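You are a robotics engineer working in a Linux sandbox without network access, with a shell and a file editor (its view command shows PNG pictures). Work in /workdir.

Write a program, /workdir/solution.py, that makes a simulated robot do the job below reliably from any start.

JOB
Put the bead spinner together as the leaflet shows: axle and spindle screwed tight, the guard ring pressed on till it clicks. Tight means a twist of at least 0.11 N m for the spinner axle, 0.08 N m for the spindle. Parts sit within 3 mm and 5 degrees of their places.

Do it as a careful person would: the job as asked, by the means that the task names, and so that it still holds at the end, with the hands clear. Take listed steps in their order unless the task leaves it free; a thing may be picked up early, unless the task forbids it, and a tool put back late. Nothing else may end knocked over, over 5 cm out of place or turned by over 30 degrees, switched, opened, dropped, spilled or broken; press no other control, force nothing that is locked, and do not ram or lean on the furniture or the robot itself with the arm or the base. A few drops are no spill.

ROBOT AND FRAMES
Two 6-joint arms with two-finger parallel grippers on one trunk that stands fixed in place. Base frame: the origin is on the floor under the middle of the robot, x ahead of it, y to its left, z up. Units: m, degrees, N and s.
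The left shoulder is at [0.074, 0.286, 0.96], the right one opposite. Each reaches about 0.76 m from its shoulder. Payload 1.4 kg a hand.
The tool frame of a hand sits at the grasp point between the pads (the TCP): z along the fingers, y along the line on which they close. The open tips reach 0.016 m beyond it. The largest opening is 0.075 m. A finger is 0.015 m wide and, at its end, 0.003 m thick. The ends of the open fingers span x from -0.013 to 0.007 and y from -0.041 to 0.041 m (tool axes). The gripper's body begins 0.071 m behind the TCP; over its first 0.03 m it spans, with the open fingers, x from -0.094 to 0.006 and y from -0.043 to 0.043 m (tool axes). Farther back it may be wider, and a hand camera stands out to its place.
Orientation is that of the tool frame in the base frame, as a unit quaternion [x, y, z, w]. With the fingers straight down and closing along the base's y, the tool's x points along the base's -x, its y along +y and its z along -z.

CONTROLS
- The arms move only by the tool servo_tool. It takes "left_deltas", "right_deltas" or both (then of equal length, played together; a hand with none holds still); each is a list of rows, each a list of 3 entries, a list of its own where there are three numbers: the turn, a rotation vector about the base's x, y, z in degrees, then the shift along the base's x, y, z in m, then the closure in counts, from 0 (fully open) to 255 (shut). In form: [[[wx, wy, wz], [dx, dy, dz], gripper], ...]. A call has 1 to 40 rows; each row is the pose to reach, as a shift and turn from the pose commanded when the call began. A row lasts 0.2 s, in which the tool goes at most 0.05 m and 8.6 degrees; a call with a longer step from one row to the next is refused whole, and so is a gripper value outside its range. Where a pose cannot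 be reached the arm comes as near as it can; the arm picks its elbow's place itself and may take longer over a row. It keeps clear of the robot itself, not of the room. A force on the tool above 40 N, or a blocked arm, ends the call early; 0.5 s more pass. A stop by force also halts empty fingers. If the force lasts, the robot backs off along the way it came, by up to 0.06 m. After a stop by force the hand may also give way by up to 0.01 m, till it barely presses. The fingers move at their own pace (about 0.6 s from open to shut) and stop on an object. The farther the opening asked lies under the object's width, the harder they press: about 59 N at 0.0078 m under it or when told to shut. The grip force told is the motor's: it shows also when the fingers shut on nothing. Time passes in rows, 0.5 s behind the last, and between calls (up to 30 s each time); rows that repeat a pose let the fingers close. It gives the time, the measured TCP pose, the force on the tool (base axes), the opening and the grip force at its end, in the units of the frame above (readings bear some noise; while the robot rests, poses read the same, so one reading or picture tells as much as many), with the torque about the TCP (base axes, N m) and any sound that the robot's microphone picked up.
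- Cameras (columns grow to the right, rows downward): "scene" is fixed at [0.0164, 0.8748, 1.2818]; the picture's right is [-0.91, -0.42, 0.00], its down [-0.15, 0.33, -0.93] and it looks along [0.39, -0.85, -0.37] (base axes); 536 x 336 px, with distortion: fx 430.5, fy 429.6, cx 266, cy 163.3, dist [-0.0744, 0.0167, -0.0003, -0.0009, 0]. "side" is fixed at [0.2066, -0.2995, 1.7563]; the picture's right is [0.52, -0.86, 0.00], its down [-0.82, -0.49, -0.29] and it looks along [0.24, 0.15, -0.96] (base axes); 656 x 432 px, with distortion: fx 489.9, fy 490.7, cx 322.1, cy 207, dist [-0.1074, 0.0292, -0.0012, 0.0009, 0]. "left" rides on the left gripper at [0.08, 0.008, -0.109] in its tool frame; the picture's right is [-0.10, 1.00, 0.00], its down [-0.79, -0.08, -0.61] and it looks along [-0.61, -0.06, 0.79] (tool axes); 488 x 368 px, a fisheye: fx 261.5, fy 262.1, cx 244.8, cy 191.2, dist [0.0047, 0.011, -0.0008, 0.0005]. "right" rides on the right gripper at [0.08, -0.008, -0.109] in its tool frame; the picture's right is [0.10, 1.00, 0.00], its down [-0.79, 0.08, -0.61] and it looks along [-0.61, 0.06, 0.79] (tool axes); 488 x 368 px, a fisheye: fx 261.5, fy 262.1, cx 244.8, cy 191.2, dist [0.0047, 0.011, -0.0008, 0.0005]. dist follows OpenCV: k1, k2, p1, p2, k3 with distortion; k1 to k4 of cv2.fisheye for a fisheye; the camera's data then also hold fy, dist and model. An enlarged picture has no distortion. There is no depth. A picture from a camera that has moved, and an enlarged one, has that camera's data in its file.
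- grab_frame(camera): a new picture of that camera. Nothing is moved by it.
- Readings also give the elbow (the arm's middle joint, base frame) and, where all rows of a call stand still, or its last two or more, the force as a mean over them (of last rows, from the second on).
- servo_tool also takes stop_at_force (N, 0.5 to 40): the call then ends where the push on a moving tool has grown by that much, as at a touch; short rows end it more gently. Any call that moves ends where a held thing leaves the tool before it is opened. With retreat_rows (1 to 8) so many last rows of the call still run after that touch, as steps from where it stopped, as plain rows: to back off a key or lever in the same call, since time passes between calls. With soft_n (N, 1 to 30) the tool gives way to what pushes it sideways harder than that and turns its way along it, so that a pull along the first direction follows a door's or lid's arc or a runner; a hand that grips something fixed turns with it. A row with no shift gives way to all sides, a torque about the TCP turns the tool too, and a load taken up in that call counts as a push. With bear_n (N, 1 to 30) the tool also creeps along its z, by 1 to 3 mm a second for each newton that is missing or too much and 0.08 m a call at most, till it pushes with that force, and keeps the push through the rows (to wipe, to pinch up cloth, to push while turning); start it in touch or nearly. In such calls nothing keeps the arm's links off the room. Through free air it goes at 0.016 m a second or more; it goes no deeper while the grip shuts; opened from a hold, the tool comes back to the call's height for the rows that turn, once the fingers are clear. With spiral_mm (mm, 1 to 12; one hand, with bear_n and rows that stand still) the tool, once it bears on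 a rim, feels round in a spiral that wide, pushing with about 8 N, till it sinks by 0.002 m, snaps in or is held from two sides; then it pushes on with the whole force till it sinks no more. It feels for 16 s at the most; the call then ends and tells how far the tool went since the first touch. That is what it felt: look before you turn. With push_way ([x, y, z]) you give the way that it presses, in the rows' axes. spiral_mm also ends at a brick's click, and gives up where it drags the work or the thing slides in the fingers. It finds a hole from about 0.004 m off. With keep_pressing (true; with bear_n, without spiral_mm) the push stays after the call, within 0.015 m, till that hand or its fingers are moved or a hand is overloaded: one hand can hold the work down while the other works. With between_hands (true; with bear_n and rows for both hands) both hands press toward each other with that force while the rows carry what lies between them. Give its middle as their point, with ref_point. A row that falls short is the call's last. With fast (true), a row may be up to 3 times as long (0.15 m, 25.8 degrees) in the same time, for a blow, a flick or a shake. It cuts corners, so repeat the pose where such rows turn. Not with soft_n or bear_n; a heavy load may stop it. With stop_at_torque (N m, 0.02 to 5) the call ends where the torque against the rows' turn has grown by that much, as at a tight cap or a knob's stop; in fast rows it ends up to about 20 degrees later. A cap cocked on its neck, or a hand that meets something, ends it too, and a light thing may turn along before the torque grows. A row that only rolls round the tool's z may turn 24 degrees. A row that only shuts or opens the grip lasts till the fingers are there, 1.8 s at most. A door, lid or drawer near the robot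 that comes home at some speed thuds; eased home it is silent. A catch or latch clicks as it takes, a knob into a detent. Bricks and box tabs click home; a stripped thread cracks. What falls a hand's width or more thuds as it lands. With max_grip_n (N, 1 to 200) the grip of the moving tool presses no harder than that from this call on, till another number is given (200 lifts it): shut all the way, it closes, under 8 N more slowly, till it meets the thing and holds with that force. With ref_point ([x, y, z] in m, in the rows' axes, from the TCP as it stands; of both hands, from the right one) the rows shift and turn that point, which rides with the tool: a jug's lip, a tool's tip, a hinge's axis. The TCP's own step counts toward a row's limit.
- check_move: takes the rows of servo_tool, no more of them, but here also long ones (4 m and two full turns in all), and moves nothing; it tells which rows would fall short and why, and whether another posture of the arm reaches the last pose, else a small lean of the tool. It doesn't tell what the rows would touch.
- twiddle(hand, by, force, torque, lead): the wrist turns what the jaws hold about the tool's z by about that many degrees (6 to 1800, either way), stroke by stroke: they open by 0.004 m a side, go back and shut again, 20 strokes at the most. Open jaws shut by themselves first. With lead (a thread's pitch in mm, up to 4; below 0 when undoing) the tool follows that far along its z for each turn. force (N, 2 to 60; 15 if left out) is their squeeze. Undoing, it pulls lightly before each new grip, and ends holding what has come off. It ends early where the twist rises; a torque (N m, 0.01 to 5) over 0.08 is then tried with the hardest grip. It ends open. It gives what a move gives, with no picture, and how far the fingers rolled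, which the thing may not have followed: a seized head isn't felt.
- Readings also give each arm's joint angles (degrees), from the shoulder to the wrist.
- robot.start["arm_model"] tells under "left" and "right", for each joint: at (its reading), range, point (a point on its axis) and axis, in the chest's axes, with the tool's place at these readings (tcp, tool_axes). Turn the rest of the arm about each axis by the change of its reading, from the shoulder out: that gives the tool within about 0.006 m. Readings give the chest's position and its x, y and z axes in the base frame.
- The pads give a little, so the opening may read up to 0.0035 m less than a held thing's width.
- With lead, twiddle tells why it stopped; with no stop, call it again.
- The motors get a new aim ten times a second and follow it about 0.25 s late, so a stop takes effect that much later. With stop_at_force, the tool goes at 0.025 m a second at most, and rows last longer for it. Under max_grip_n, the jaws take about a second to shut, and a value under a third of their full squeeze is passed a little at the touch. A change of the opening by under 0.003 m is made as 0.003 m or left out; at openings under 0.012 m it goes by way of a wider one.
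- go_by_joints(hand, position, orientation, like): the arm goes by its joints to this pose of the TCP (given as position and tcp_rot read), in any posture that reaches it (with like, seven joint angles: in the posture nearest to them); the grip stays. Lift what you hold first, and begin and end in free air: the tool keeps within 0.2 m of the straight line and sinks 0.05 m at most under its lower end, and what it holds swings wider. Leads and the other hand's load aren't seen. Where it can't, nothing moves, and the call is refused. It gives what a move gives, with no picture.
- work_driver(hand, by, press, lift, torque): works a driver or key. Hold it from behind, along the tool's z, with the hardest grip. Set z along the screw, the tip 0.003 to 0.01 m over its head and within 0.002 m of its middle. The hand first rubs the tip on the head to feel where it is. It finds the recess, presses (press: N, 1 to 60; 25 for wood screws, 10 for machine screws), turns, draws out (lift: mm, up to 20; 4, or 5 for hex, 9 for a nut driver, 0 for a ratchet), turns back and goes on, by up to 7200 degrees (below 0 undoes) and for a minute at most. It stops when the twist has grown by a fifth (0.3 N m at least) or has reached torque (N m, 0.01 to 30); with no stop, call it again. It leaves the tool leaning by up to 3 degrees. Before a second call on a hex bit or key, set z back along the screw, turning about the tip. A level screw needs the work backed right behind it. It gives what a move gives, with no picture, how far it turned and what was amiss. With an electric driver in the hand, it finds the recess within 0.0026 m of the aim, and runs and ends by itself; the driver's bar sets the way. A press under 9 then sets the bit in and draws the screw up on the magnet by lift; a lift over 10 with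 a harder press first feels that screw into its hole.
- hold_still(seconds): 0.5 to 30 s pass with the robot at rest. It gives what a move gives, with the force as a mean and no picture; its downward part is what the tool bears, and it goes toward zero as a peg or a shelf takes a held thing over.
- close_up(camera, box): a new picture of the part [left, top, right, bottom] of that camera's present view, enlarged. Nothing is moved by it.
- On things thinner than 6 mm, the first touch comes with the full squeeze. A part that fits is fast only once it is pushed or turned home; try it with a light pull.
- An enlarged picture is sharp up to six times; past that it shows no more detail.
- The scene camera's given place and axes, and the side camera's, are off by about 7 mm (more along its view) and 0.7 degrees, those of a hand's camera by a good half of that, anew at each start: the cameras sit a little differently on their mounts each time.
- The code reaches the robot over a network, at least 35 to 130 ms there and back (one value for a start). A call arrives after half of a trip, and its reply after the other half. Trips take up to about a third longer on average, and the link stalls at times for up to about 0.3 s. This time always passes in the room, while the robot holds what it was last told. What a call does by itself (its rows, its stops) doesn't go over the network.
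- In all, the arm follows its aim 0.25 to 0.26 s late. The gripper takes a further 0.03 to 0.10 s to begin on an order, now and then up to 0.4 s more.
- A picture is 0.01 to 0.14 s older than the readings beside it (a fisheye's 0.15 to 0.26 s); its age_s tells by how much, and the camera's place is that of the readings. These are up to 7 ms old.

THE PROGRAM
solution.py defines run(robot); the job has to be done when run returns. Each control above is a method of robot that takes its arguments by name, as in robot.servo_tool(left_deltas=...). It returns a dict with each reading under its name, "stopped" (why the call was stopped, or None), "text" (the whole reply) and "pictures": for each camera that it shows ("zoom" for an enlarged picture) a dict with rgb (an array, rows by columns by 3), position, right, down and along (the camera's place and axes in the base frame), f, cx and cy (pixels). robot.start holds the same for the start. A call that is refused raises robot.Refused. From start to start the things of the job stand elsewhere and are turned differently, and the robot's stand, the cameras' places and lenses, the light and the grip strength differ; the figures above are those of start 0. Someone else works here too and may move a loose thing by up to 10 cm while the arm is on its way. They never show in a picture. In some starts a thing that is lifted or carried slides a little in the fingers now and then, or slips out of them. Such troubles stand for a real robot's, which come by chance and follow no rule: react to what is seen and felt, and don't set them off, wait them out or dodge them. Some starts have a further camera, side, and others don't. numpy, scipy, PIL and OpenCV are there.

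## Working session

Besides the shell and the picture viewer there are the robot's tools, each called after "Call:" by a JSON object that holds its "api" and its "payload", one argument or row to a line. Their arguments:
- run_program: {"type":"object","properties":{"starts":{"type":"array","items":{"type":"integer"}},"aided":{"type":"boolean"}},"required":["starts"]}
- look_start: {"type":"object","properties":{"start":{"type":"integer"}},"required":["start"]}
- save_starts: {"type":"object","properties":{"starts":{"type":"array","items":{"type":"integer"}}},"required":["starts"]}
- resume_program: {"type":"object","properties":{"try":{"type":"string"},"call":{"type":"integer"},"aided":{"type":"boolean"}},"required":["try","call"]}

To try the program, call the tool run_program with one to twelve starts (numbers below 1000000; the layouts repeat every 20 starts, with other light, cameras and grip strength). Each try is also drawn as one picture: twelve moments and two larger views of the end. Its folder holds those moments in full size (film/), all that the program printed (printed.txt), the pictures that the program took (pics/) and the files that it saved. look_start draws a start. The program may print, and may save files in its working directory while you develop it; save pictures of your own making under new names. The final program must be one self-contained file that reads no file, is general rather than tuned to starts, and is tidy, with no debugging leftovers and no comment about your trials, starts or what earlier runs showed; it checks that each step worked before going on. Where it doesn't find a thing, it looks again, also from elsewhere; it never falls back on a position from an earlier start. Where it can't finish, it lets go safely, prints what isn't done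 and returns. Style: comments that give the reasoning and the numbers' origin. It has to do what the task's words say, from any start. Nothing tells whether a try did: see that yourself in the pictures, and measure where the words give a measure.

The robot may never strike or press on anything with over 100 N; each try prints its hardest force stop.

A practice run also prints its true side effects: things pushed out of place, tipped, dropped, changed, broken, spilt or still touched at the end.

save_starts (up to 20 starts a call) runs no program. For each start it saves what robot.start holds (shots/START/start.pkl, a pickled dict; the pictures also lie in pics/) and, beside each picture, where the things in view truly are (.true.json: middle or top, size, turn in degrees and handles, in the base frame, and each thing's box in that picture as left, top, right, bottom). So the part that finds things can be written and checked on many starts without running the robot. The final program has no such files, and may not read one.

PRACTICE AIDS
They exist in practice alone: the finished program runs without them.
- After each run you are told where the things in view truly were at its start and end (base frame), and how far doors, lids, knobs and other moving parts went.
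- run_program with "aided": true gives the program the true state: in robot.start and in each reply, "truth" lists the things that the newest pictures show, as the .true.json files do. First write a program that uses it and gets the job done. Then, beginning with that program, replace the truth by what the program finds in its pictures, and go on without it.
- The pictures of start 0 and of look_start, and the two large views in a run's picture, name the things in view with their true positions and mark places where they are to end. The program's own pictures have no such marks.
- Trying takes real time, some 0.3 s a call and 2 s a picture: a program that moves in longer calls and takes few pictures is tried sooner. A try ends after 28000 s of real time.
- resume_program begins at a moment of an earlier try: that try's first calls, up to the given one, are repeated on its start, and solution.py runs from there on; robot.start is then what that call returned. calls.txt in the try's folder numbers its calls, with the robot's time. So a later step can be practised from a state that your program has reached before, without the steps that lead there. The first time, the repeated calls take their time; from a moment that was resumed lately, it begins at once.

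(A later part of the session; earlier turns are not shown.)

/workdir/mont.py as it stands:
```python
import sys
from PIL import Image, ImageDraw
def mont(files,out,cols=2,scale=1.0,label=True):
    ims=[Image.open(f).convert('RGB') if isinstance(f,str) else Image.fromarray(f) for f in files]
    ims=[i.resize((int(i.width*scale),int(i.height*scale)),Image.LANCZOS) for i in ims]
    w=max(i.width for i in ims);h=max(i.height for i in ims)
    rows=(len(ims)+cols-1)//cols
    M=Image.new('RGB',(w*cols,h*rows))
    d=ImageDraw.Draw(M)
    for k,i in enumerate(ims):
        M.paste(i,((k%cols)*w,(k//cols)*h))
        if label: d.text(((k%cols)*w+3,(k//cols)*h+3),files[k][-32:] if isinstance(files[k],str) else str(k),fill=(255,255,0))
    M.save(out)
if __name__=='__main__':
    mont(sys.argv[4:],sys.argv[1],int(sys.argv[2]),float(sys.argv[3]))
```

```bash
cd /workdir && cat src/d_hands.py dev/lab.py dev/proto.py
```

```text
# ---------------------------------------------------------------- knowing where the hands are

class Calibration:
    """A Kalman filter for what the joint readings lack, with the foot as its landmark.

    Each arm has six lasting joint offsets and six that come from play and change as the joint
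    moves. The last three entries are the foot's x, y and yaw."""

    LASTING = np.array([1.0, 1.2, 1.2, 1.5, 1.5, 3.0])       # spreads in degrees
    PLAY = np.array([0.25, 0.2, 0.2, 0.3, 0.5, 0.8])
    FIRST = {"left": 0, "right": 12}

    def __init__(self):
        self.state = np.zeros(27)
        self.cov = np.diag(np.r_[self.LASTING, self.PLAY, self.LASTING, self.PLAY, 1, 1, 90] ** 2)

    @property
    def foot(self):
        return pose([*self.state[24:26], TABLE], rot(Z, self.state[26]))

    def error(self, side, play=1):
        i = self.FIRST[side]
        return self.state[i:i + 6] + play * self.state[i + 6:i + 12]

    def joints_moved(self, side, travel):
        i = np.arange(6) + self.FIRST[side] + 6
        keep = np.ones(27)
        keep[i] = np.exp(-travel / 3)
        self.state *= keep
        self.cov *= np.outer(keep, keep)
        self.cov[i, i] += self.PLAY ** 2 * (1 - keep[i] ** 2)

    def foot_may_have_moved(self, shift, turn):
        self.cov[24:, 24:] += np.diag([shift, shift, turn]) ** 2

    def foot_is_near(self, place):
        self.state[24:] = *place[:2, 3], bearing_of(place[:3, 0])
        self.cov[24:], self.cov[:, 24:] = 0, 0
        self.foot_may_have_moved(0.01, 4)

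    def slopes(self, hand, place):
        """How a thing's place, as this hand sees it, hangs on the hand's joint errors."""
        slope, back = np.zeros((6, 27)), inv(hand.tool) @ place
        for j, i in enumerate(self.FIRST[hand.side] + np.arange(6)):
            nudged = chain(hand.side, hand.joints + 0.01 * np.eye(6)[j])[0]
            slope[:, i] = slope[:, i + 6] = -100 * difference(place, nudged @ back)
        return slope

    def foot_slopes(self, hand):
        slope = self.slopes(hand, self.foot)
        slope[[0, 1, 5], [24, 25, 26]] = 1
        return slope

    def foot_spread(self, hand):
        """How far from its expected pose this hand may find the foot, generously."""
        slope = self.foot_slopes(hand)
        return 2 * slope @ self.cov @ slope.T + spread(1 * MM, 0.4)

    def observe(self, hand, fit):
        """Take in a fit of the foot, and move the fit along with the hand's new estimate."""
        before, slope = hand.tool, self.foot_slopes(hand)
        noise = np.linalg.inv(fit.information + fit.prior) + spread(0.2 * MM, 0.2)
        gap = difference(self.foot, fit.pose)
        if gap @ np.linalg.solve(slope @ self.cov @ slope.T + noise, gap) > 40:
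            self.foot_may_have_moved(np.linalg.norm(gap[:2]), abs(gap[5]))
        gain = self.cov @ slope.T @ np.linalg.inv(slope @ self.cov @ slope.T + noise)
        self.state += gain @ gap
        self.cov -= gain @ slope @ self.cov
        fit.view.tool = hand.tool
        fit.pose = hand.tool @ inv(before) @ fit.pose


def eased(steps):
    """Shares of a way, one a row, that begin and end slowly with at most 1 / steps in a row."""
    n = max(1, int(np.ceil(1.3 * steps)))
    s = np.arange(1, n + 1) / n
    return s - 0.3 * np.sin(2 * np.pi * s) / (2 * np.pi)


def straight(start, end, step=0.02, turn_step=5.0):
    d = difference(start, end)
    steps = max(np.linalg.norm(d[:3]) / step, np.linalg.norm(d[3:]) / turn_step)
    return [moved(start, s * d) for s in eased(steps)]


def arc(start, centre, degrees, rise=0.0, turn_step=6.0):
    """Poses of a turn about the upright through a point."""
    return [raised(turned(start, rot(Z, s * degrees), centre), s * rise)
            for s in eased(abs(degrees) / turn_step)]


class Hand:
    """One arm with its gripper and camera. All poses are true ones, as far as they are known."""

    # A moving joint trails its aim by so many degrees.
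    FRICTION = np.array([0.1, 0.38, 0.08, 0.18, 0.2, 0.15])
    # N m for a radian between a joint and its aim, measured by pressing on the table.
    STIFFNESS = np.array([70, 70, 65, 9, 5.5, 4.5])

    def __init__(self, robot, side, calibration):
        self.robot, self.side, self.calibration = robot, side, calibration
        self.read, self.reply = None, robot.start
        self.take(robot.start)
        picture = robot.start["pictures"][side]
        self.given_mount = self.mount = inv(chain(side, self.read)[0]) @ camera_pose(picture)
        self.tint = table_tint(picture["rgb"])
        self.mount_support = 0.0
        self.closure = round(255 * max(0.0, 1 - self.opening / WIDEST))
        # A joint's aim is the angle wanted, plus its sag, its friction and the load it is to bear.
        self.aim, self.wanted = self.read, self.read
        self.sag, self.slack, self.push = np.zeros(6), np.zeros(6), np.zeros(3)
        self.find_mount(picture)

    # -- readings

    def take(self, reply):
        self.reply, self.opening = reply, reply[self.side + "_gripper_width"]
        self.force = np.array(reply[self.side + "_wrist_force"])
        self.note(pose(reply[self.side + "_position"],
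                       Rotation.from_quat(reply[self.side + "_tcp_rot"]).as_matrix()))

    def note(self, read_pose):
        read = joints_for(self.side, read_pose)
        if self.read is not None:
            self.calibration.joints_moved(self.side, np.maximum(abs(read - self.read) - 0.1, 0))
        self.read = read

    @property
    def joints(self):
        return self.read + self.calibration.error(self.side)

    @property
    def tool(self):
        return chain(self.side, self.joints)[0]

    # -- the camera

    def find_mount(self, picture):
        """The fingers are in every picture; where they show tells how the camera really sits."""
        view = View(picture, self.tint, np.eye(4), self.given_mount, None)
        for depth in (0, -5 * MM, 5 * MM):
            fit = Fit(view, Fingers(self.opening), pose(depth * unit(-view.mount[:3, 3])),
                      spread(4 * MM, 0.3))
            if fit.support > self.mount_support:
                self.mount, self.mount_support = inv(fit.pose) @ self.given_mount, fit.support

    def picture(self, at=None, radius=0.0):
        """The whole view, or an enlarged one of what lies within the radius of a point."""
        if at is None:
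            picture = self.robot.grab_frame(camera=self.side)["pictures"][self.side]
        else:
            lens = self.robot.start["pictures"][self.side]
            size = np.array(lens["rgb"].shape[1::-1])
            p = carry(inv(self.tool @ self.mount), at)
            half = np.clip(lens["f"] * radius / np.linalg.norm(p), 40, 150)
            middle = np.clip(to_pixels(lens, p), half, size - half)
            box = [int(v) for v in (*(middle - half), *(middle + half))]
            picture = self.robot.close_up(camera=self.side, box=box)["pictures"]["zoom"]
        self.note(camera_pose(picture) @ inv(self.given_mount))
        return View(picture, self.tint, self.tool, self.mount, self.opening)

    # -- moving

    def load(self, q, force, at):
        """The lead of the joints' aims that makes a point of the tool push with this force."""
        if np.linalg.norm(force) < 1e-6:
            return 0.0
        point = [carry(chain(self.side, q + d)[0], at) for d in np.r_[np.zeros((1, 6)), 0.01 * np.eye(6)]]
        return np.degrees((point[1:] - point[0]) @ force / np.radians(0.01) / self.STIFFNESS)

    def follow(self, path, rest=1, push=None, at=np.zeros(3), **options):
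        """Go through the poses, one a row. With a push (a force, at a point of the tool) the
        tool is taken to be in touch; without, what it misses its pose by is put down to sag."""
        change = (np.zeros(3) if push is None else push) - self.push
        rising = int(np.ceil(np.linalg.norm(change) / 2))            # 2 N in a row
        error, aims = self.calibration.error(self.side), [self.aim]
        for i, t in enumerate(path + path[-1:] * (rising - len(path))):
            q = joints_for(self.side, t)
            if q is None:
                raise Trouble(f"the {self.side} arm cannot reach there")
            travel, self.wanted = q - error - self.wanted, q - error
            trail = np.sign(travel) * self.FRICTION
            self.slack = trail + (self.slack - trail) * np.exp(-abs(travel) / 0.15)
            if i < rising:
                self.push = self.push + change / rising
            aims.append(self.wanted + self.sag + self.slack + self.load(q, self.push, at))
        if self.play(aims + aims[-1:] * rest, **options) and push is None:
            # Part of a small miss is chance, and is not worth correcting.
            miss = self.wanted - self.read
            self.sag = np.clip(self.sag + miss - 0.4 * np.clip(miss, -0.4, 0.4), -4, 4)

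    def play(self, aims, **options):
        """Send the joints' aims as rows within the limits of a call; False if it was stopped."""
        poses = [chain(self.side, aims[0])[0]]
        for aim in aims[1:]:
            last = poses[-1]
            d = difference(last, chain(self.side, aim)[0])
            n = int(max(np.linalg.norm(d[:3]) / 0.048, np.linalg.norm(d[3:]) / 8.4)) + 1
            poses += [moved(last, d * (i + 1) / n) for i in range(n)]
        for first in range(0, len(poses) - 1, 40):
            steps = [difference(poses[first], t) for t in poses[first + 1:first + 41]]
            rows = [[d[3:].tolist(), d[:3].tolist(), self.closure] for d in steps]
            self.take(self.robot.servo_tool(**{self.side + "_deltas": rows}, **options))
            if self.reply["stopped"]:
                self.wanted, self.aim, self.push = self.read, self.read + self.sag, np.zeros(3)
                return False
        self.aim = aims[-1]
        return True

    @property
    def meant(self):
        """The pose that the tool was last sent to."""
        return chain(self.side, self.wanted + self.calibration.error(self.side))[0]

    def go(self, target, step=0.02, **options):
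        self.follow(straight(self.meant, target, step), **options)

    def settle(self, target, within=1.0 * MM, step=0.02):
        """Go to a pose and correct what the readings show to be left."""
        for _ in range(4):
            self.go(target, step)
            if np.linalg.norm(difference(self.tool, target)[:3] * [1, 1, 0.5]) < within:
                break

    def swing_to(self, target):
        """Go to a pose with all joints turning evenly, which keeps them inside their ranges."""
        start, end = joints_for(self.side, self.meant), joints_for(self.side, target)
        probe = [chain(self.side, start + s * (end - start))[0] for s in np.linspace(0, 1, 11)]
        d = np.array([difference(a, b) for a, b in zip(probe, probe[1:])]) * 10
        steps = max(np.linalg.norm(d[:, :3], axis=1).max() / 0.035,
                    np.linalg.norm(d[:, 3:], axis=1).max() / 7)
        self.follow([chain(self.side, start + s * (end - start))[0] for s in eased(steps)])

    def still(self, rows=1, **options):
        self.play([self.aim] * (rows + 1), **options)

    def open(self, width=WIDEST):
        self.closure = round(255 * (1 - width / WIDEST))
        self.still(2)

    def shut(self, squeeze):
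        self.closure = 255
        self.still(3, max_grip_n=squeeze)


# ---- development helpers
import pickle,time
np.set_printoptions(precision=2,suppress=True,linewidth=170)
LOG=[]
def overlay(fits,scale=1,gamma=0.8,view=None):
    v=view or fits[0].view;im=cv2.resize((255*(v.lens['rgb']/255.)**gamma).astype(np.uint8),None,fx=scale,fy=scale,interpolation=cv2.INTER_CUBIC)
    for k,f in enumerate(fits):
        p,uv,n,c=f.outline()
        if len(p)<2: continue
        g,ok=f.edges(uv,n,c,3)
        for u,o,gg in zip(uv,ok,g):
            x,y=(int(round(t)) for t in (u+.5)*scale-.5)
            cv2.rectangle(im,(x,y),(x+1,y+1),(0,255,255) if o and abs(gg)<1.3 else (255,0,255),-1)
        cv2.putText(im,'%.2f/%d'%(f.support,f.count),(30,28+14*k),0,0.45,(255,255,0),1)
    return im
NPIC=[0]
def keep(im,tag=''):
    im=np.ascontiguousarray(im);cv2.putText(im,tag,(30,14),0,0.45,(255,255,0),1);cv2.imwrite('o%03d.jpg'%NPIC[0],im[...,::-1]);NPIC[0]+=1
def mm(d): return np.round(np.array(d)*([1e3]*3+[1]*3)[:len(d)],2)
class Spy:
    """wraps the robot: remembers truths and texts"""
    def __init__(s,robot): SPY[:]=[s];s._r=robot;s.start=robot.start;s.Refused=robot.Refused;s.truth={};s._see(robot.start);s.f=open('replies.txt','w');s.t=robot.start.get('t',0)
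    def _see(s,r):
        seen={}
        for t in r.get('truth') or []: seen.setdefault(t['name'],[]).append(t)
        s.truth.update(seen);s.seen=seen
    def __getattr__(s,n):
        def call(**k):
            r=getattr(s._r,n)(**k)
            if r.get('truth'): s._see(r)
            s.t=r.get('t',s.t)
            s.f.write('--- %s %s\n%s\n'%(n,{a:(b if 'deltas' not in a else (len(b),np.round(b[-1][0],1),np.round(np.array(b[-1][1])*1e3,1),b[-1][2])) for a,b in k.items()},r['text'][:1500]));s.f.flush()
            return r
        return call
def tpose(t): return pose([t['centre'][0],t['centre'][1],t['foot_top_z'][0]],rot(Z,t['yaw']))
def tell(robot,*names):
    for n in names:
        for t in robot.truth.get(n,[]): print('   T',n,t['centre'],'yaw',t['yaw'],'tilt',t['tilt'],t['foot_top_z'],'' if n in robot.seen else '(old)')
def aim_camera(h,point,heading,lean,dist):
    r=leaning(heading,lean);m=h.mount
    return pose(point-dist*(r@m[:3,2])-r@m[:3,3]+0*Z,r)
def look_foot(h,covers=(),shift=.008,turn=2.,view=None,tag='foot'):
    v=view or h.picture();c=h.calibration;f=Fit(v,FOOT,c.foot,c.foot_spread(h),covers=covers)
    g=difference(c.foot,f.pose)
    if f.support>.6: c.observe(h,f)
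    print(' foot',h.side,'gap',mm(g),'sup %.2f/%d'%(f.support,f.count),'left',mm(difference(c.foot,f.pose)),'sd',mm(np.sqrt(np.diag(np.linalg.inv(f.information+f.prior)))))
    return f
def lying(shape,centre,heading,dip=0):
    r=rot(Z,heading)@rot(Y,90+dip);return pose(np.array(centre)-r@shape.middle,r)
def relie(shape,p):
    a=p[:3,2];return lying(shape,carry(p,shape.middle),bearing_of(a),np.degrees(np.arcsin(-a[2])))
def arm_dir(side,p): return bearing_of(p-ARM_BASE[side])
def calib(robot,hands,cal):
    cal.foot_is_near(tpose(robot.truth['spinner foot'][0]));F=cal.foot[:3,3]
    for h in hands:
        a=arm_dir(h.side,F)
        for hd,ln,up in((0,15,.17),(-40,30,.13),(40,30,.13)):
            r=leaning(a+hd,ln);T=pose(F+up*Z-(.03+ln*.001)*rot(Z,a+hd)@X,r)
            if joint_room(h.side,T)<3: print('skip');continue
            h.swing_to(T);v=h.picture();h.find_mount(v.lens);v.mount=h.mount;f=look_foot(h,shift=.02,turn=4,view=v);keep(overlay([f]))
        if len(hands)>1: park(h)
def park(h): h.swing_to(pose([.22,.42*-ARM_SIGN[h.side],.98],leaning(-30*ARM_SIGN[h.side],0)))
def said(h,tag=''):
    t=[l for l in h.reply['text'].split('\n') if not l.startswith(('left_','right_','chest','t:','left joints','right joints'))]
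    print(tag,'t',h.reply['t'],'p',mm(h.tool[:3,3]),'F',h.force,'Tq',h.reply[h.side+'_wrist_torque'],'w',h.opening,'g',h.reply[h.side+'_grip_force'],h.reply['stopped'] or '',' | '.join(t))
def dump(name,robot,cal,hands,**k):
    robot.f.flush();n=open('replies.txt').read().count('\n--- ')+1
    pickle.dump(dict(cal=cal.__dict__,start=robot.start,truth=robot.truth,hands={h.side:{a:b for a,b in h.__dict__.items() if a not in('robot','calibration')} for h in hands},k=k),open('/workdir/st_%s.pkl'%name,'wb'));open('dumps.txt','a').write('%s call %d t %s\n'%(name,n,robot.t))
def undump(name,robot):
    d=pickle.load(open('/workdir/st_%s.pkl'%name,'rb'));now=robot.start;robot=Spy(robot);robot.start=d['start'];robot.truth=d['truth'];cal=Calibration();cal.__dict__.update(d['cal']);H={}
    for s,hd in d['hands'].items():
        h=Hand.__new__(Hand);h.__dict__.update(hd);h.robot=robot;h.calibration=cal;H[s]=h
    return robot,cal,H['left'],H['right'],d['k']

_Fit=Fit;FITLOG=[]
class Fit(_Fit):
    def __init__(s,view,shape,guess,spread,covers=()):
        _Fit.__init__(s,view,shape,guess,spread,covers)
        nm=lambda sh:next((k for k,v in globals().items() if v is sh and k.isupper()),None)
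        if nm(shape) and SPY:
            with open('fits.pkl','ab') as f: pickle.dump(dict(lens=view.lens,tint=view.tint,tool=view.tool,mount=view.mount,opening=view.opening,shape=nm(shape),guess=guess,spread=spread,covers=[(nm(a),b) for a,b in covers],pose=s.pose,support=s.support,truth=SPY[0].seen),f)
SPY=[]
def sounds(h): return [l for l in h.reply['text'].split('\n') if not l.startswith(('left_','right_','chest','t:','left joints','right joints'))]
def wrench(h,point):
    """force and torque that the tool puts on the world, from the lead of the aims"""
    t=h.tool;P=pose(point);J=np.array([difference(P,chain(h.side,h.joints+.01*e)[0]@inv(t)@P)*100 for e in np.eye(6)]);J[:,:3]*=180/np.pi
    return np.linalg.solve(J,np.radians(h.aim-h.read-h.sag-h.slack)*h.STIFFNESS)
_follow=Hand.follow
def _logged(s,path,rest=1,push=None,at=np.zeros(3),**o):
    a=dict(side=s.side,read0=s.read.copy(),aim0=s.aim.copy(),wanted0=s.wanted.copy(),sag=s.sag.copy(),push0=s.push.copy(),n=len(path),touch=push is not None,path=np.array([joints_for(s.side,t) if joints_for(s.side,t) is not None else np.zeros(6) for t in path])-s.calibration.error(s.side))
    _follow(s,path,rest,push,at,**o);a.update(read=s.read.copy(),aim=s.aim.copy(),wanted=s.wanted.copy(),slack=s.slack.copy(),opening=s.opening,text='reach' in s.reply['text'])
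    with open('moves.pkl','ab') as f: pickle.dump(a,f)
Hand.follow=_logged

def tstand(t): return pose([t['centre'][0],t['centre'][1],t['foot_top_z'][0]])
def near(robot,name,p): return min(robot.truth[name],key=lambda t:np.linalg.norm(np.array(t['centre'])-p))
def zoomfit(h,shape,P,sp,covers=(),tag='',r=None):
    v=h.picture(carry(P,shape.middle),r or shape.size*.75);f=Fit(v,shape,P,sp,covers)
    print('  ',tag,mm(difference(P,f.pose)),'sup %.2f/%d'%(f.support,f.count),'sd',mm(np.sqrt(np.diag(np.linalg.inv(f.information+f.prior)))));keep(overlay([f]),tag);return f
def pick(h,shape,P,at,pad,hd,lean,width,squeeze=30,tag='',covers=()):
    def grasp(P): r=leaning(hd,lean);return pose(P[:3,3]+at-r@pad,r)
    print(tag,'room',joint_room(h.side,grasp(P)))
    h.swing_to(raised(grasp(P),.09));h.open(width)
    for up,sh in((.05,.006),(.02,.002)):
        h.settle(raised(grasp(P),up));f=zoomfit(h,shape,P,spread([sh,sh,.0015],[.7,.7,.01]),covers,tag);P=pose(f.pose[:3,3])
    T=grasp(P);h.settle(T,.0015,.006);print('   down',mm(difference(T,h.tool)));G=inv(h.tool)@P
    h.shut(squeeze);said(h,'   shut');h.go(raised(h.tool,.025),.006);said(h,'   up');h.go(raised(h.meant,.05))
    return G
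def axle_pose(cal): return pose(carry(cal.foot,INSERT)-.009*Z)
def placing(G,hd,lean,p):
    r=leaning(hd,lean);r=swing(r@G[:3,2],Z)@r;return pose(p-r@G[:3,3],r)
STACK=Lathe([(0,9,BRASS),(11.6,9,BRASS),(13,10.2,BRASS),(13,18.6,BRASS),(11.6,19.8,BRASS),(5.8,19.8,BRASS),(5.8,22,GREY),(10.4,22,GREY),(11,22.6,GREY),(11,28.4,GREY),(10.4,29,GREY),(7,29,GREY),(7,45,GREY),(10.4,45,GREY),(11,45.6,GREY),(11,51.4,GREY),(10.4,52,GREY),(3.5,52,GREY),(2.3,54,GREY),(0,54,GREY)],[(9.36,52,1,'red'),(5.93,52,-1,'red'),(9.36,29,1,'red')])
```

```bash
cd /workdir && for f in x6 x7 x9 x10 x12 x13 x14 x15 x16 x17 x18 x19; do echo "#### $f"; cat dev/$f.py; done; cat dev/off.py; cat tr.py
```

```text
#### x6
def run(robot):
    robot=Spy(robot);cal=Calibration();R=Hand(robot,'right',cal);L=Hand(robot,'left',cal)
    park(L);calib(robot,[R],cal)
    c=np.array(robot.truth['spinner axle'][0]['centre']);PHI=67
    def grasp(P): return P@pose([0,0,.040],leaning(0,PHI))@pose([0,0,-.009])
    P=lying(AXLE,c,-30);T=grasp(P);print('room',joint_room('right',T))
    R.swing_to(raised(T,.09));R.open(.035)
    for up,sh in((.06,.008),(.025,.003)):
        R.settle(raised(grasp(P),up));v=R.picture(carry(P,AXLE.middle),.045)
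        f=Fit(v,AXLE,P,spread([sh,sh,.0015],[1,1,sh*1e3]));print('axle',mm(difference(P,f.pose)),f.support);P=relie(AXLE,f.pose);keep(overlay([f]))
    T=grasp(P);R.go(T,.006);said(R,'down');print(mm(difference(T,R.tool)))
    G=inv(R.tool)@P
    R.shut(30);said(R,'shut');R.go(raised(R.tool,.10));said(R,'up')
    hole=carry(cal.foot,INSERT);hd=arm_dir('right',hole)+20
    def place(up): 
        r=leaning(hd,PHI);a=r@G[:3,2];r=swing(a,Z)@r;return pose(hole+up*Z-r@G[:3,3],r)
    print('room',joint_room('right',place(0)));R.swing_to(place(.07))
    for up in(.03,.01):
        R.settle(place(up));v=R.picture(carry(R.tool@G,AXLE.middle),.045)
        f=Fit(v,AXLE,R.tool@G,spread(.002,3));G2=inv(R.tool)@f.pose;print('in hand',mm(difference(G,G2)),f.support);G=G2;keep(overlay([f]))
        f=look_foot(R,covers=[(AXLE,R.tool@G)]);keep(overlay([f]));hole=carry(cal.foot,INSERT)
        tell(robot,'spinner axle','spinner foot');print('est axle',mm(carry(R.tool@G,AXLE.middle)),'tilt',angle((R.tool@G)[:3,2],Z),'foot',cal.state[24:])
    R.settle(place(.005));said(R,'hover');R.picture();tell(robot,'spinner axle')
    dump('hover',robot,cal,[L,R],G=G)
    r=R.tool[:3,:3];tip=G[:3,3];out=rot(Z,hd)@X;side=np.cross(Z,out)
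    def place(d): return pose(hole+d-r@tip,r)
    for i,o in enumerate((2,0,-1,-2,-3,-2,-1)):
        d=o*MM*out
        R.settle(place(d+.002*Z),.0007);a=carry(R.tool,tip)-hole
        R.follow([place(d)]*4,push=-2*Z,at=tip);b=carry(R.tool,tip)-hole
        v=R.picture(hole+.01*Z,.03);keep(v.lens['rgb'],str(o));print(o,'hover',mm([a@out,a@side,a[2]]),'down',mm([b@out,b@side,b[2]]),R.force,R.reply['text'].count('sound'),robot.seen['spinner axle'][0]['centre'],robot.seen['spinner axle'][0]['foot_top_z'])
        dump('peck%d'%i,robot,cal,[L,R],G=G)
        R.go(place(d+.003*Z))
#### x7
def run(robot):
    robot,cal,L,R,k=undump('peck1',robot)
    R.follow([R.tool]*3,push=np.zeros(3));R.open(.03);R.go(raised(R.tool,.05));cal.foot_may_have_moved(.003,2)
    hole=carry(cal.foot,INSERT);a=arm_dir('right',hole);LEAN=35
    def at(hd,h): 
        r=leaning(hd,LEAN);return pose(carry(cal.foot,INSERT)+h*Z-r@[0,0,.009],r)
    R.swing_to(at(a+50,.075));f=look_foot(R);tell(robot,'spinner axle','spinner foot');print([round(joint_room('right',at(a+d,.03))) for d in range(-90,91,15)])
    R.settle(at(a+50,.033));look_foot(R)
    for i in range(14):
        R.shut(40);c=carry(cal.foot,INSERT);tq=[]
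        for j in range(4):
            R.follow(arc(R.meant,c,-25),push=-3*Z,at=np.array([0,0,.009]));lag=difference(R.tool,R.meant);tq.append((round(float(lag[5]),1),R.reply['right_wrist_torque'][2]))
            if lag[5]<-2.5: break
        print(i,tq,mm(lag[:3]),R.force,R.opening,[l for l in R.reply['text'].split('\n') if 'sound' in l or 'heard' in l])
        R.follow([R.tool]*3,push=np.zeros(3));R.open(.025)
        R.follow(arc(R.meant,c,wrap(a+50-bearing_of(R.meant[:3,2])),turn_step=7));cal.foot_may_have_moved(.001,1)
        v=R.picture();f=Fit(v,FOOT,cal.foot,cal.foot_spread(R));cal.observe(R,f);t=robot.truth['spinner axle'][0];u=robot.truth['spinner foot'][0];print('    ',t['centre'],t['yaw'],t['tilt'],t['foot_top_z'],u['centre'],u['yaw'],round(f.support,2))
        R.go(at(a+50,.033));dump('s%d'%i,robot,cal,[L,R])
    keep(overlay([f]))
#### x9
def run(robot):
    robot,cal,L,R,k=undump('t2',robot)
    hole=carry(cal.foot,INSERT);a=arm_dir('right',hole);LEAN=35
    def at(hd,h): 
        r=leaning(hd,LEAN);return pose(carry(cal.foot,INSERT)+h*Z-r@[0.007,0,.016]-.002*rot(Z,hd)@X,r)
    R.open(.045);R.settle(at(a+30,.015));look_foot(R);R.settle(at(a+30,.003));dump('collar',robot,cal,[L,R])
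    R.shut(60);c=carry(cal.foot,INSERT)+.006*Z;pt=carry(inv(R.tool),c);said(R)
    R.follow([R.meant]*2,push=-12*Z,at=pt)
    for j in range(26):
        R.follow(arc(R.meant,c,-2.5),push=-12*Z,at=pt);lag=difference(R.tool,R.meant);v=R.picture(c,.05)
        t=robot.truth['spinner axle'][0];u=robot.truth['spinner foot'][0]
        print(j,mm(lag),wrench(R,c)[[0,1,2,5]],R.reply['right_wrist_torque'][2],t['yaw'],u['yaw'],u['centre'][:2],*sounds(R))
    keep(v.lens['rgb'])
#### x10
def run(robot):
    robot,cal,L,R,k=undump('t2',robot)
    R.go(raised(R.meant,.07))
    for name,shape,p,mid,seat,LEAN in(('ball bearing',BEARING,[.304,-.276,.768],.0035,.022,8),('spacer sleeve',SLEEVE,[.346,-.275,.773],.010,.029,15),('ball bearing',BEARING,[.388,-.274,.768],.0035,.045,30)):
        P=tstand(near(robot,name,p));tag=name[-7:]
        G=pick(R,shape,P,mid*Z,np.array([.001,0,.011]),0 if seat<.04 else 15,LEAN,shape.radius*2+.014,tag=tag)
        A=axle_pose(cal);hd=arm_dir('right',A[:3,3]);top=.054
        R.swing_to(placing(G,hd,LEAN,A[:3,3]+(top+.04)*Z));look_foot(R);A=axle_pose(cal)
        for up in(.02,.006):
            R.settle(placing(G,hd,LEAN,A[:3,3]+(top+up)*Z))
            f=zoomfit(R,shape,R.tool@G,spread(.0015,2),tag='held');G=inv(R.tool)@f.pose
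            f=zoomfit(R,AXLE,A,spread(.002,[.5,.5,.01]),[(shape,R.tool@G)],tag='axle');A=pose(f.pose[:3,3])
        R.settle(placing(G,hd,LEAN,A[:3,3]+(top+.002)*Z),.0007);R.picture();tell(robot,name,'spinner axle');print('   est',mm((R.tool@G)[:3,3]),mm(A[:3,3]))
        for z in(top-.002,top-.007,seat+.003):
            if z<seat: continue
            R.follow(straight(R.meant,placing(G,hd,LEAN,A[:3,3]+z*Z),.003),push=-1*Z,at=G[:3,3]);print('   at',z,mm((R.tool@G)[:3,3]-A[:3,3]),R.force,*sounds(R))
        R.follow([R.tool]*2,push=np.zeros(3));R.open(shape.radius*2+.014);print(sounds(R));R.go(raised(R.tool,.05));v=R.picture(A[:3,3]+.03*Z,.04);keep(v.lens['rgb'])
        R.go(raised(R.meant,.04))
    tell(robot,name,'spacer sleeve','spinner axle','spinner foot');park(R);F=cal.foot[:3,3];a=arm_dir('left',F)
    for hd,ln,up in((0,15,.17),(-40,30,.15),(40,30,.15)):
        r=leaning(a+hd,ln);T=pose(F+up*Z-(.03+ln*.001)*rot(Z,a+hd)@X,r)
        if joint_room('left',T)<3: print('skip');continue
        L.swing_to(T);v=L.picture();L.find_mount(v.lens);v.mount=L.mount;f=look_foot(L,view=v);keep(overlay([f]))
    dump('stack',robot,cal,[L,R])
#### x12
def run(robot):
    robot,cal,L,R,k=undump('stack',robot);h=L;LEAN=25
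    P=tstand(robot.truth['spinner bowl'][0]);G=pick(h,BOWL,P,.040*Z,np.array([0,0,.008]),arm_dir('left',P[:3,3]),LEAN,.052,tag='bowl')
    A=axle_pose(cal);hd=arm_dir('left',A[:3,3]);top=.052
    h.swing_to(raised(h.meant,.05))
    h.swing_to(placing(G,hd,LEAN,A[:3,3]+(top+.07)*Z));print('room',joint_room('left',h.meant))
    f=zoomfit(h,BOWL,h.tool@G,spread(.0015,2),tag='held');G=inv(h.tool)@f.pose
    f=look_foot(h,[(STACK,A),(BOWL,h.tool@G)]);keep(overlay([f]));A=axle_pose(cal)
    h.settle(placing(G,hd,LEAN,A[:3,3]+(top+.065)*Z))
    f=zoomfit(h,STACK,A,spread(.002,[.5,.5,.01]),[(BOWL,h.tool@G)],tag='axle');A=pose(f.pose[:3,3])
    h.settle(placing(G,hd,LEAN,A[:3,3]+(top+.005)*Z),.0007);v=h.picture();f=Fit(v,FOOT,cal.foot,cal.foot_spread(h),[(BOWL,h.tool@G)]);keep(overlay([f]));print('foot',mm(difference(cal.foot,f.pose)))
    tell(robot,'spinner bowl','spinner axle');print('   est',mm((h.tool@G)[:3,3]),mm(A[:3,3]))
    dump('bowlhover',robot,cal,[L,R],G=G,A=A)
    for z in(top-.002,top-.007,top-.015,top-.025,top-.032):
        h.follow(straight(h.meant,placing(G,hd,LEAN,A[:3,3]+z*Z),.003),push=-1*Z,at=G[:3,3]);d=(h.tool@G)[:3,3]-A[:3,3];print('   at',z,mm(d),h.force,*sounds(h))
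        if d[2]-z>.005: break
    h.picture();tell(robot,'spinner bowl')
    h.follow([h.tool]*2,push=np.zeros(3));h.open(.052);print(sounds(h));h.go(raised(h.tool,.06));B=raised(A,.022)
    f=zoomfit(h,BOWL,B,spread([.002,.002,.004],[.7,.7,.01]),tag='on');tell(robot,'spinner bowl','spinner foot')
    dump('bowl',robot,cal,[L,R],B=f.pose)
#### x13
def run(robot):
    robot,cal,L,R,k=undump('bowl',robot);h=L;LEAN=25;B=pose(k['B'][:3,3])
    h.go(raised(h.meant,.03))
    P=tstand(robot.truth['guard ring'][0]);hd=arm_dir('left',P[:3,3]);side=rot(Z,hd)@Y
    G=pick(h,RING,P,.0155*Z+.038*side,np.array([.007,0,.016])*[.5,1,1]+[0,0,.0015],hd,LEAN,.022,tag='ring')
    hd=arm_dir('left',B[:3,3]);top=.0346
    h.swing_to(raised(h.meant,.05))
    h.swing_to(placing(G,hd,LEAN,B[:3,3]+(top+.06)*Z));print('room',joint_room('left',h.meant))
    for up in(.045,.012):
        h.settle(placing(G,hd,LEAN,B[:3,3]+(top+up)*Z))
        f=zoomfit(h,RING,h.tool@G,spread(.0015,2),[(BOWL,B)],tag='held');G=inv(h.tool)@f.pose
        f=zoomfit(h,BOWL,B,spread(.002,[.5,.5,.01]),[(RING,h.tool@G)],tag='bowl');B=pose(f.pose[:3,3])
    h.settle(placing(G,hd,LEAN,B[:3,3]+(top+.003)*Z),.0007);h.picture()
    tell(robot,'spinner bowl','guard ring');print('   est',mm((h.tool@G)[:3,3]),mm(B[:3,3]))
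    for z in(top-.002,top-.005,top-.008):
        h.follow(straight(h.meant,placing(G,hd,LEAN,B[:3,3]+z*Z),.003),push=-1*Z,at=G[:3,3]);d=(h.tool@G)[:3,3]-B[:3,3];print('   at',z,mm(d),h.force,*sounds(h))
        h.picture();tell(robot,'guard ring')
        if d[2]-z>.003: break
    h.follow([h.tool]*2,push=np.zeros(3));h.open(.022);print(sounds(h));h.go(raised(h.tool,.06));Q=raised(B,.03)
    f=zoomfit(h,RING,Q,spread([.002,.002,.004],[2,2,.01]),[(BOWL,B)],tag='on');tell(robot,'guard ring','spinner bowl','spinner foot');print(mm(f.pose[:3,3]-B[:3,3]))
    dump('ring',robot,cal,[L,R],B=B,Q=f.pose)
#### x14
def run(robot):
    robot,cal,L,R,k=undump('ring',robot);h=L;LEAN=25;Q=pose(k['Q'][:3,3]);B=k['B']
    hd=arm_dir('left',B[:3,3]);pt=np.array([.007,0,.0153])
    def at(up): r=leaning(hd,LEAN);return pose(Q[:3,3]+(.024+up)*Z-r@pt,r)
    h.open(.074);h.settle(at(.02));f=zoomfit(h,RING,Q,spread([.002,.002,.002],[1,1,.01]),[(BOWL,B)],tag='on');Q=pose(f.pose[:3,3]*[.5,.5,1]+B[:3,3]*[.5,.5,0])
    h.settle(at(.003));dump('prepress',robot,cal,[L,R],B=B,Q=Q)
    for F in(2,5,8,12,16,20,25,30,34):
        h.follow([at(0)]*2,push=-F*Z,at=pt);d=carry(h.tool,pt)-Q[:3,3];s=sounds(h);f=h.force;v=h.picture(Q[:3,3],.08);t=robot.truth['guard ring'][0]
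        print(F,mm(d),mm(difference(at(0),h.tool))[3:],f,s,t['centre'],t['tilt'],t['foot_top_z'])
        if s: break
    keep(v.lens['rgb'])
    h.follow([at(0)]*2,push=0*Z,at=pt);h.go(at(.04));f=zoomfit(h,RING,Q,spread([.002,.002,.004],[2,2,.01]),[(BOWL,B)],tag='on');tell(robot,'guard ring','spinner bowl','spinner foot')
    dump('pressed',robot,cal,[L,R],B=B,Q=f.pose)
#### x15
def run(robot):
    robot,cal,L,R,k=undump('pressed',robot);B=k['B'];Q=pose(k['Q'][:3,3]);park(L);h=R
    c=np.array(robot.truth['spindle'][0]['centre']);PHI=72
    def grasp(P): return P@pose([0,0,.050],leaning(0,PHI))@pose([0,0,-.0115])
    P=lying(SPINDLE,c,122,7);T=grasp(P);print('room',joint_room('right',T))
    h.swing_to(raised(T,.12));h.open(.035)
    for up,sh in((.06,.008),(.025,.003)):
        h.settle(raised(grasp(P),up));f=zoomfit(h,SPINDLE,P,spread([sh,sh,.0015],[1,1,sh*1e3]),tag='spindle');P=relie(SPINDLE,f.pose)
    T=grasp(P);h.settle(T,.0015,.006);print(mm(difference(T,h.tool)),'low',mm(carry(h.tool,[[-.006,0,.016],[-.097,0,-.048]])[:,2]))
    G=inv(h.tool)@P
    h.shut(30);said(h,'shut');h.go(raised(h.tool,.16));said(h,'up')
    hd=arm_dir('right',B[:3,3])+20;top=.059
    def place(d): return placing(G,hd,PHI,B[:3,3]+top*Z+d)
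    print('room',joint_room('right',place(0*Z)));h.swing_to(place(.07*Z));Q=raised(B,.028)
    for up in(.05,.012):
        h.settle(place(up*Z))
        f=zoomfit(h,SPINDLE,h.tool@G,spread(.002,3),tag='held');G=inv(h.tool)@f.pose
        f=zoomfit(h,RING,Q,spread(.003,[.7,.7,.01]),[(SPINDLE,h.tool@G),(BOWL,B)],tag='ring');Q=pose(f.pose[:3,3]);B=raised(Q,-.028)
        tell(robot,'spindle','spinner bowl');print('est',mm(carry(h.tool@G,SPINDLE.middle)),'tilt',angle((h.tool@G)[:3,2],Z),mm(B[:3,3]))
    h.settle(place(.004*Z));v=h.picture(B[:3,3]+top*Z,.03);keep(v.lens['rgb'])
    dump('shover',robot,cal,[L,R],G=G,B=B,hd=hd)
    out=rot(Z,hd)@X;side=np.cross(Z,out);tip=G[:3,3]
    for i,o in enumerate((0,2,-2)):
        d=o*MM*out
        h.settle(place(d+.002*Z),.0007);a=carry(h.tool,tip)-B[:3,3]-top*Z
        h.follow([place(d)]*4,push=-2*Z,at=tip);b=carry(h.tool,tip)-B[:3,3]-top*Z
        v=h.picture(B[:3,3]+top*Z,.03);keep(v.lens['rgb'],str(o));print(o,'hover',mm([a@out,a@side,a[2]]),'down',mm([b@out,b@side,b[2]]),h.force,sounds(h));tell(robot,'spindle','spinner bowl')
        dump('speck%d'%i,robot,cal,[L,R],G=G,B=B,hd=hd)
        if b[2]<-.0025: break
        h.go(place(d+.003*Z))
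#### x16
def run(robot):
    robot,cal,L,R,k=undump('speck0',robot);B=k['B']
    R.follow([R.tool]*3,push=np.zeros(3));R.open(.035);R.go(raised(R.tool,.05));a=arm_dir('right',B[:3,3]);LEAN=35;S=raised(B,.054)
    def at(hd,h): 
        r=leaning(hd,LEAN);return pose(S[:3,3]+h*Z-r@[0,0,.008],r)
    print([round(joint_room('right',at(a+d,.055))) for d in range(-90,91,15)])
    R.swing_to(at(a+50,.095));f=zoomfit(R,SPINDLE,S,spread([.003,.003,.002],[2,2,.01]),[(RING,raised(B,.028))],tag='on');tell(robot,'spindle','spinner bowl','guard ring');S=pose(f.pose[:3,3])
    R.settle(at(a+50,.055));dump('sgrip',robot,cal,[L,R],B=B,S=S)
    for i,F in enumerate((2,2,6,12,20,3)):
        R.shut(40);c=S[:3,3];tq=[]
        R.follow([R.meant],push=-F*Z,at=np.array([0,0,.008]))
        for j in range(2):
            R.follow(arc(R.meant,c,-50),push=-F*Z,at=np.array([0,0,.008]));lag=difference(R.tool,R.meant);tq.append((round(float(lag[5]),1),R.reply['right_wrist_torque'][2]))
        print(i,F,tq,mm(lag[:3]),R.force,R.opening,sounds(R))
        R.follow([R.meant],push=np.zeros(3));R.open(.03)
        R.follow(arc(R.meant,c,wrap(a+50-bearing_of(R.meant[:3,2])),turn_step=7))
        v=R.picture();print('    ',*[(robot.truth[n][0]['yaw'],robot.truth[n][0]['tilt'],robot.truth[n][0]['foot_top_z']) for n in('spindle','spinner bowl','guard ring')],robot.truth['spinner foot'][0]['centre'])
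        R.go(at(a+50,.055))
    keep(v.lens['rgb'])
#### x17
def run(robot):
    robot,cal,L,R,k=undump('sgrip',robot);B=k['B'];S=k['S'];a=arm_dir('right',B[:3,3]);LEAN=35;t0=time.time()
    def at(hd,h): 
        r=leaning(hd,LEAN);return pose(S[:3,3]+h*Z-r@[0,0,.008],r)
    pt=np.array([0,0,.008])
    for i in range(19):
        R.shut(40);c=S[:3,3];F=8
        R.follow([R.meant]*4+arc(R.meant,c,-120),push=-F*Z,at=pt);lag=difference(R.tool,R.meant);tq=R.reply['right_wrist_torque'][2]
        R.follow([R.meant],push=np.zeros(3));R.open(.03)
        R.follow(arc(R.meant,c,wrap(a+60-bearing_of(R.meant[:3,2])),turn_step=7))
        v=R.picture(S[:3,3]+.03*Z,.06);f=Fit(v,SPINDLE,S,spread([.002,.002,.002],[1,1,.01]),[(RING,raised(B,.028))]);S=pose(f.pose[:3,3])
        print(i,mm(lag),tq,*[(robot.truth[n][0]['yaw'],robot.truth[n][0]['foot_top_z'][0]) for n in('spindle','spinner bowl')],robot.truth['spinner foot'][0]['centre'][:2],mm(S[:3,3]),round(f.support,2))
        R.go(at(a+60,.055))
    keep(overlay([f]));print(time.time()-t0);dump('seated',robot,cal,[L,R],B=B,S=S)
#### x18
def check(h,poses):
    now=chain(h.side,h.aim)[0];rows=[[difference(now,p)[3:].tolist(),difference(now,p)[:3].tolist(),h.closure] for p in poses]
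    return h.robot.check_move(**{h.side+'_deltas':rows})['text'][:200]
def run(robot):
    robot,cal,L,R,k=undump('seated',robot);B=k['B'];S=k['S'];a=arm_dir('right',B[:3,3]);pt=np.array([0,0,.008])
    def at(hd,h,lean=35): 
        r=leaning(hd,lean);return pose(S[:3,3]+h*Z-r@pt,r)
    R.open(.045);Q=raised(B,.028);tip=np.array([.007,0,.0153]);HD=-75
    def hold(up,out=0,hd=HD): 
        r=leaning(hd,72);return pose(Q[:3,3]+(.011+up)*Z-(.0475+out)*rot(Z,hd)@X-r@tip,r)
    L.shut(20);print('room',joint_room('left',hold(0)),joint_room('left',hold(.08,.06)));L.swing_to(hold(.08,.06))
    for hd in(-90,-75,-50,-30,-10): print(hd,check(L,straight(L.meant,hold(0,0,hd),.01,8)))
    for up,out in((.03,.02),(.01,.003)):
        L.settle(hold(up,out));f=zoomfit(L,RING,Q,spread(.003,[.7,.7,.01]),[(SPINDLE,S)],tag='ring');Q=pose(f.pose[:3,3])
    L.settle(hold(.003));L.follow([hold(0)]*3,push=-10*Z,at=tip);said(L,'held');print(mm(difference(hold(0),L.tool)));v=L.picture(carry(L.tool,tip),.04);keep(v.lens['rgb']);tell(robot,'spindle','guard ring')
    print('R',check(R,arc(R.meant,S[:3,3],-110)))
    g=turned(S,rot(rot(Z,HD)@Y,-5),B[:3,3]+.015*Z);f=zoomfit(R,SPINDLE,g,spread(.003,[3,3,.01]),[(RING,Q)],tag='tilted');St=f.pose;ax=St[:3,2];print('tilt',angle(ax,Z))
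    T=turned(shifted(at(a+60,.055),St[:3,3]-S[:3,3]),swing(Z,ax),St[:3,3]);R.settle(T);R.shut(60);R.follow([R.meant],push=-6*Z,at=pt);dump('holding',robot,cal,[L,R],B=B,St=St,Q=Q)
    L0=carry(L.tool,tip);tang=rot(Z,HD)@Y
    for j in range(12):
        R.follow([turned(R.meant,rot(ax,-d),St[:3,3]) for d in(2.5,5)],push=-6*Z,at=pt);L.take(R.reply);lag=difference(R.tool,R.meant)
        v=L.picture(carry(L.tool,tip),.04);w=wrench(L,carry(L.tool,tip))
        print(j,mm(lag)[3:],R.reply['right_wrist_torque'][2],'H moved',mm([(carry(L.tool,tip)-L0)@tang]),'Ft %.2f'%(w[:3]@tang),'read %.1f'%(L.force@tang),[robot.truth[n][0]['yaw'] for n in('spindle','spinner bowl','guard ring')],robot.truth['spinner foot'][0]['centre'][:2],*sounds(R))
    keep(v.lens['rgb'])
#### x19
def check(h,poses):
    now=chain(h.side,h.aim)[0];rows=[[difference(now,p)[3:].tolist(),difference(now,p)[:3].tolist(),h.closure] for p in poses]
    return h.robot.check_move(**{h.side+'_deltas':rows})['text'][:200]
def run(robot):
    robot,cal,L,R,k=undump('seated',robot);B=k['B'];S=k['S'];a=arm_dir('right',B[:3,3]);pt=np.array([0,0,.008])
    def at(hd,h,lean=62): 
        r=leaning(hd,lean);return pose(S[:3,3]+h*Z-r@pt,r)
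    R.open(.04);R.go(at(75,.052));Q=raised(B,.028);tip=np.array([.007,0,.0153]);HD=-45
    def hold(up,out=0,hd=HD): 
        r=leaning(hd,55);return pose(Q[:3,3]+(.0165+up)*Z+rot(Z,hd)@[.004-out,.0375,0]-r@tip,r)
    L.open(.018);print('room',joint_room('left',hold(0)),joint_room('left',hold(.08,.06)));L.swing_to(hold(.07,.08))
    for hd in(-90,-45,-20,0): print(hd,check(L,straight(L.meant,hold(0,0,hd),.01,8)))
    for up,out in((.04,.02),(.014,0)):
        L.settle(hold(up,out));f=zoomfit(L,RING,Q,spread(.003,[.7,.7,.01]),[(SPINDLE,S)],tag='ring');Q=pose(f.pose[:3,3])
    L.settle(hold(0),step=.005);L.shut(30);said(L,'held');print(mm(difference(hold(0),L.tool)));v=L.picture(carry(L.tool,tip),.06);keep(v.lens['rgb']);tell(robot,'spindle','guard ring')
    print('R',check(R,arc(R.meant,S[:3,3],-110)));L0=carry(L.tool,tip);tang=rot(Z,HD)@X;Q0=Q
    dump('pinched',robot,cal,[L,R],B=B,S=S,Q=Q)
    for hgt,n,d in((.052,10,4),(.012,12,3)):
        R.open(.04);print(check(R,straight(R.meant,at(75,hgt),.01,8)));R.settle(at(75,hgt));R.shut(60);R.follow([R.meant],push=-2*Z,at=pt);print('grip',hgt,R.opening,R.reply['right_wrist_torque'][2])
        for j in range(n):
            R.follow([turned(R.meant,rot(Z,-e),S[:3,3]) for e in(d/2,d)],push=-2*Z,at=pt,rest=2);L.take(R.reply);lag=difference(R.tool,R.meant);tq=[R.reply['right_wrist_torque'][2]]
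            for _ in range(2): tq.append(robot.hold_still(seconds=.5)['right_wrist_torque'][2])
            v=L.picture(S[:3,3],.08)
            print(j,mm(lag),tq,'H',mm([(carry(L.tool,tip)-L0)@tang]),'%.1f'%(L.force@tang),[robot.truth[n][0]['yaw'] for n in('spindle','spinner bowl')],robot.truth['spindle'][0]['tilt'],robot.truth['spinner foot'][0]['centre'][:2],*sounds(R))
        R.follow([R.tool],push=0*Z,at=pt);keep(v.lens['rgb'])
# offline helpers
import glob,sys,os,pickle
sys.path.insert(0,'/workdir');os.chdir('/workdir')
for f in sorted(glob.glob('/workdir/src/[a-z]_*.py'))+['/workdir/dev/lab.py','/workdir/dev/proto.py']: exec(compile(open(f).read(),f,'exec'))
from mont import mont
def records(path):
    out=[]
    for p in sorted(glob.glob(path)):
        with open(p,'rb') as f:
            while True:
                try: e=pickle.load(f);e['run']=p.split('/')[-2];out.append(e)
                except EOFError: break
    return out
def viewof(e): return View(e['lens'],e['tint'],e['tool'],e['mount'],e['opening'])
def profile(E,mk,x0,prior=2,show=None,iters=8):
    x=np.array(x0,float);n=len(x);F=[]
    for e in E: F.append(Fit(viewof(e),mk(*x),e['pose'],spread(.002,3),[(globals()[a],b) for a,b in e['covers']]))
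    for it in range(iters):
        A=np.zeros((n,n));bb=np.zeros(n)
        for f in F:
            f.shape=mk(*x);f.guess=f.pose;span=7 if it<iters/2 else 3;f.refine(span)
            p,uv,nn,c=f.outline();g,ok=f.edges(uv,nn,c,span);w=ok/(1+(g/(span/3))**2);sl=f.slopes(p,uv,nn);Jp=np.zeros((len(p),n))
            for j in range(n):
                xx=x.copy();xx[j]+=.05;f.shape=mk(*xx);u2=f.outline()[1];d=u2[None]-uv[:,None];k=(d**2).sum(2).argmin(1)
                dd=(d[np.arange(len(p)),k]*nn).sum(1);Jp[:,j]=np.where(abs(dd)<1.2,dd/.05,0)
            f.shape=mk(*x)
            W=np.sqrt(w)[:,None];Q=np.linalg.solve((sl*W).T@(sl*W)+np.diag([1,1,1,.3,.3,.3]),(sl*W).T@np.c_[Jp*W,g*W[:,0]]);Rr=np.c_[Jp*W,g*W[:,0]]-(sl*W)@Q
            A+=Rr[:,:-1].T@Rr[:,:-1];bb+=Rr[:,:-1].T@Rr[:,-1]
        x+=np.linalg.solve(A+prior*np.eye(n),bb-prior*(x-x0))
    for f in F: f.shape=mk(*x);f.refine(3)
    print(np.round(x,2),'sd',np.round(np.sqrt(np.diag(np.linalg.inv(A+prior*np.eye(n)))),2),[round(float(f.support),2) for f in F])
    return x,F
import pickle,json,glob
for s in range(20):
    st=pickle.load(open(f'shots/{s}/start.pkl','rb'))
    th={}
    print('---',s,list(st['pictures'].keys()), st['left_position'],st['right_position'], st['chest position'], st['chest axes'][0])
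    seen=[]
    for f in glob.glob(f'shots/{s}/pics/*.true.json'):
        for t in json.load(open(f))['things']:
            k=(t['name'],tuple(t['centre']))
            if k not in th: th[k]=t
    for k,t in sorted(th.items()):
        if any(n in k[0] for n in ['spin','bear','spacer','needle','guard']):
            print('   ',t['name'],t['centre'],t['size'],t['yaw'],t['tilt'],t['foot_top_z'])
    print('    others:',sorted(set(k[0] for k in th if not any(n in k[0] for n in ['spin','bear','spacer','needle','guard']))))
```

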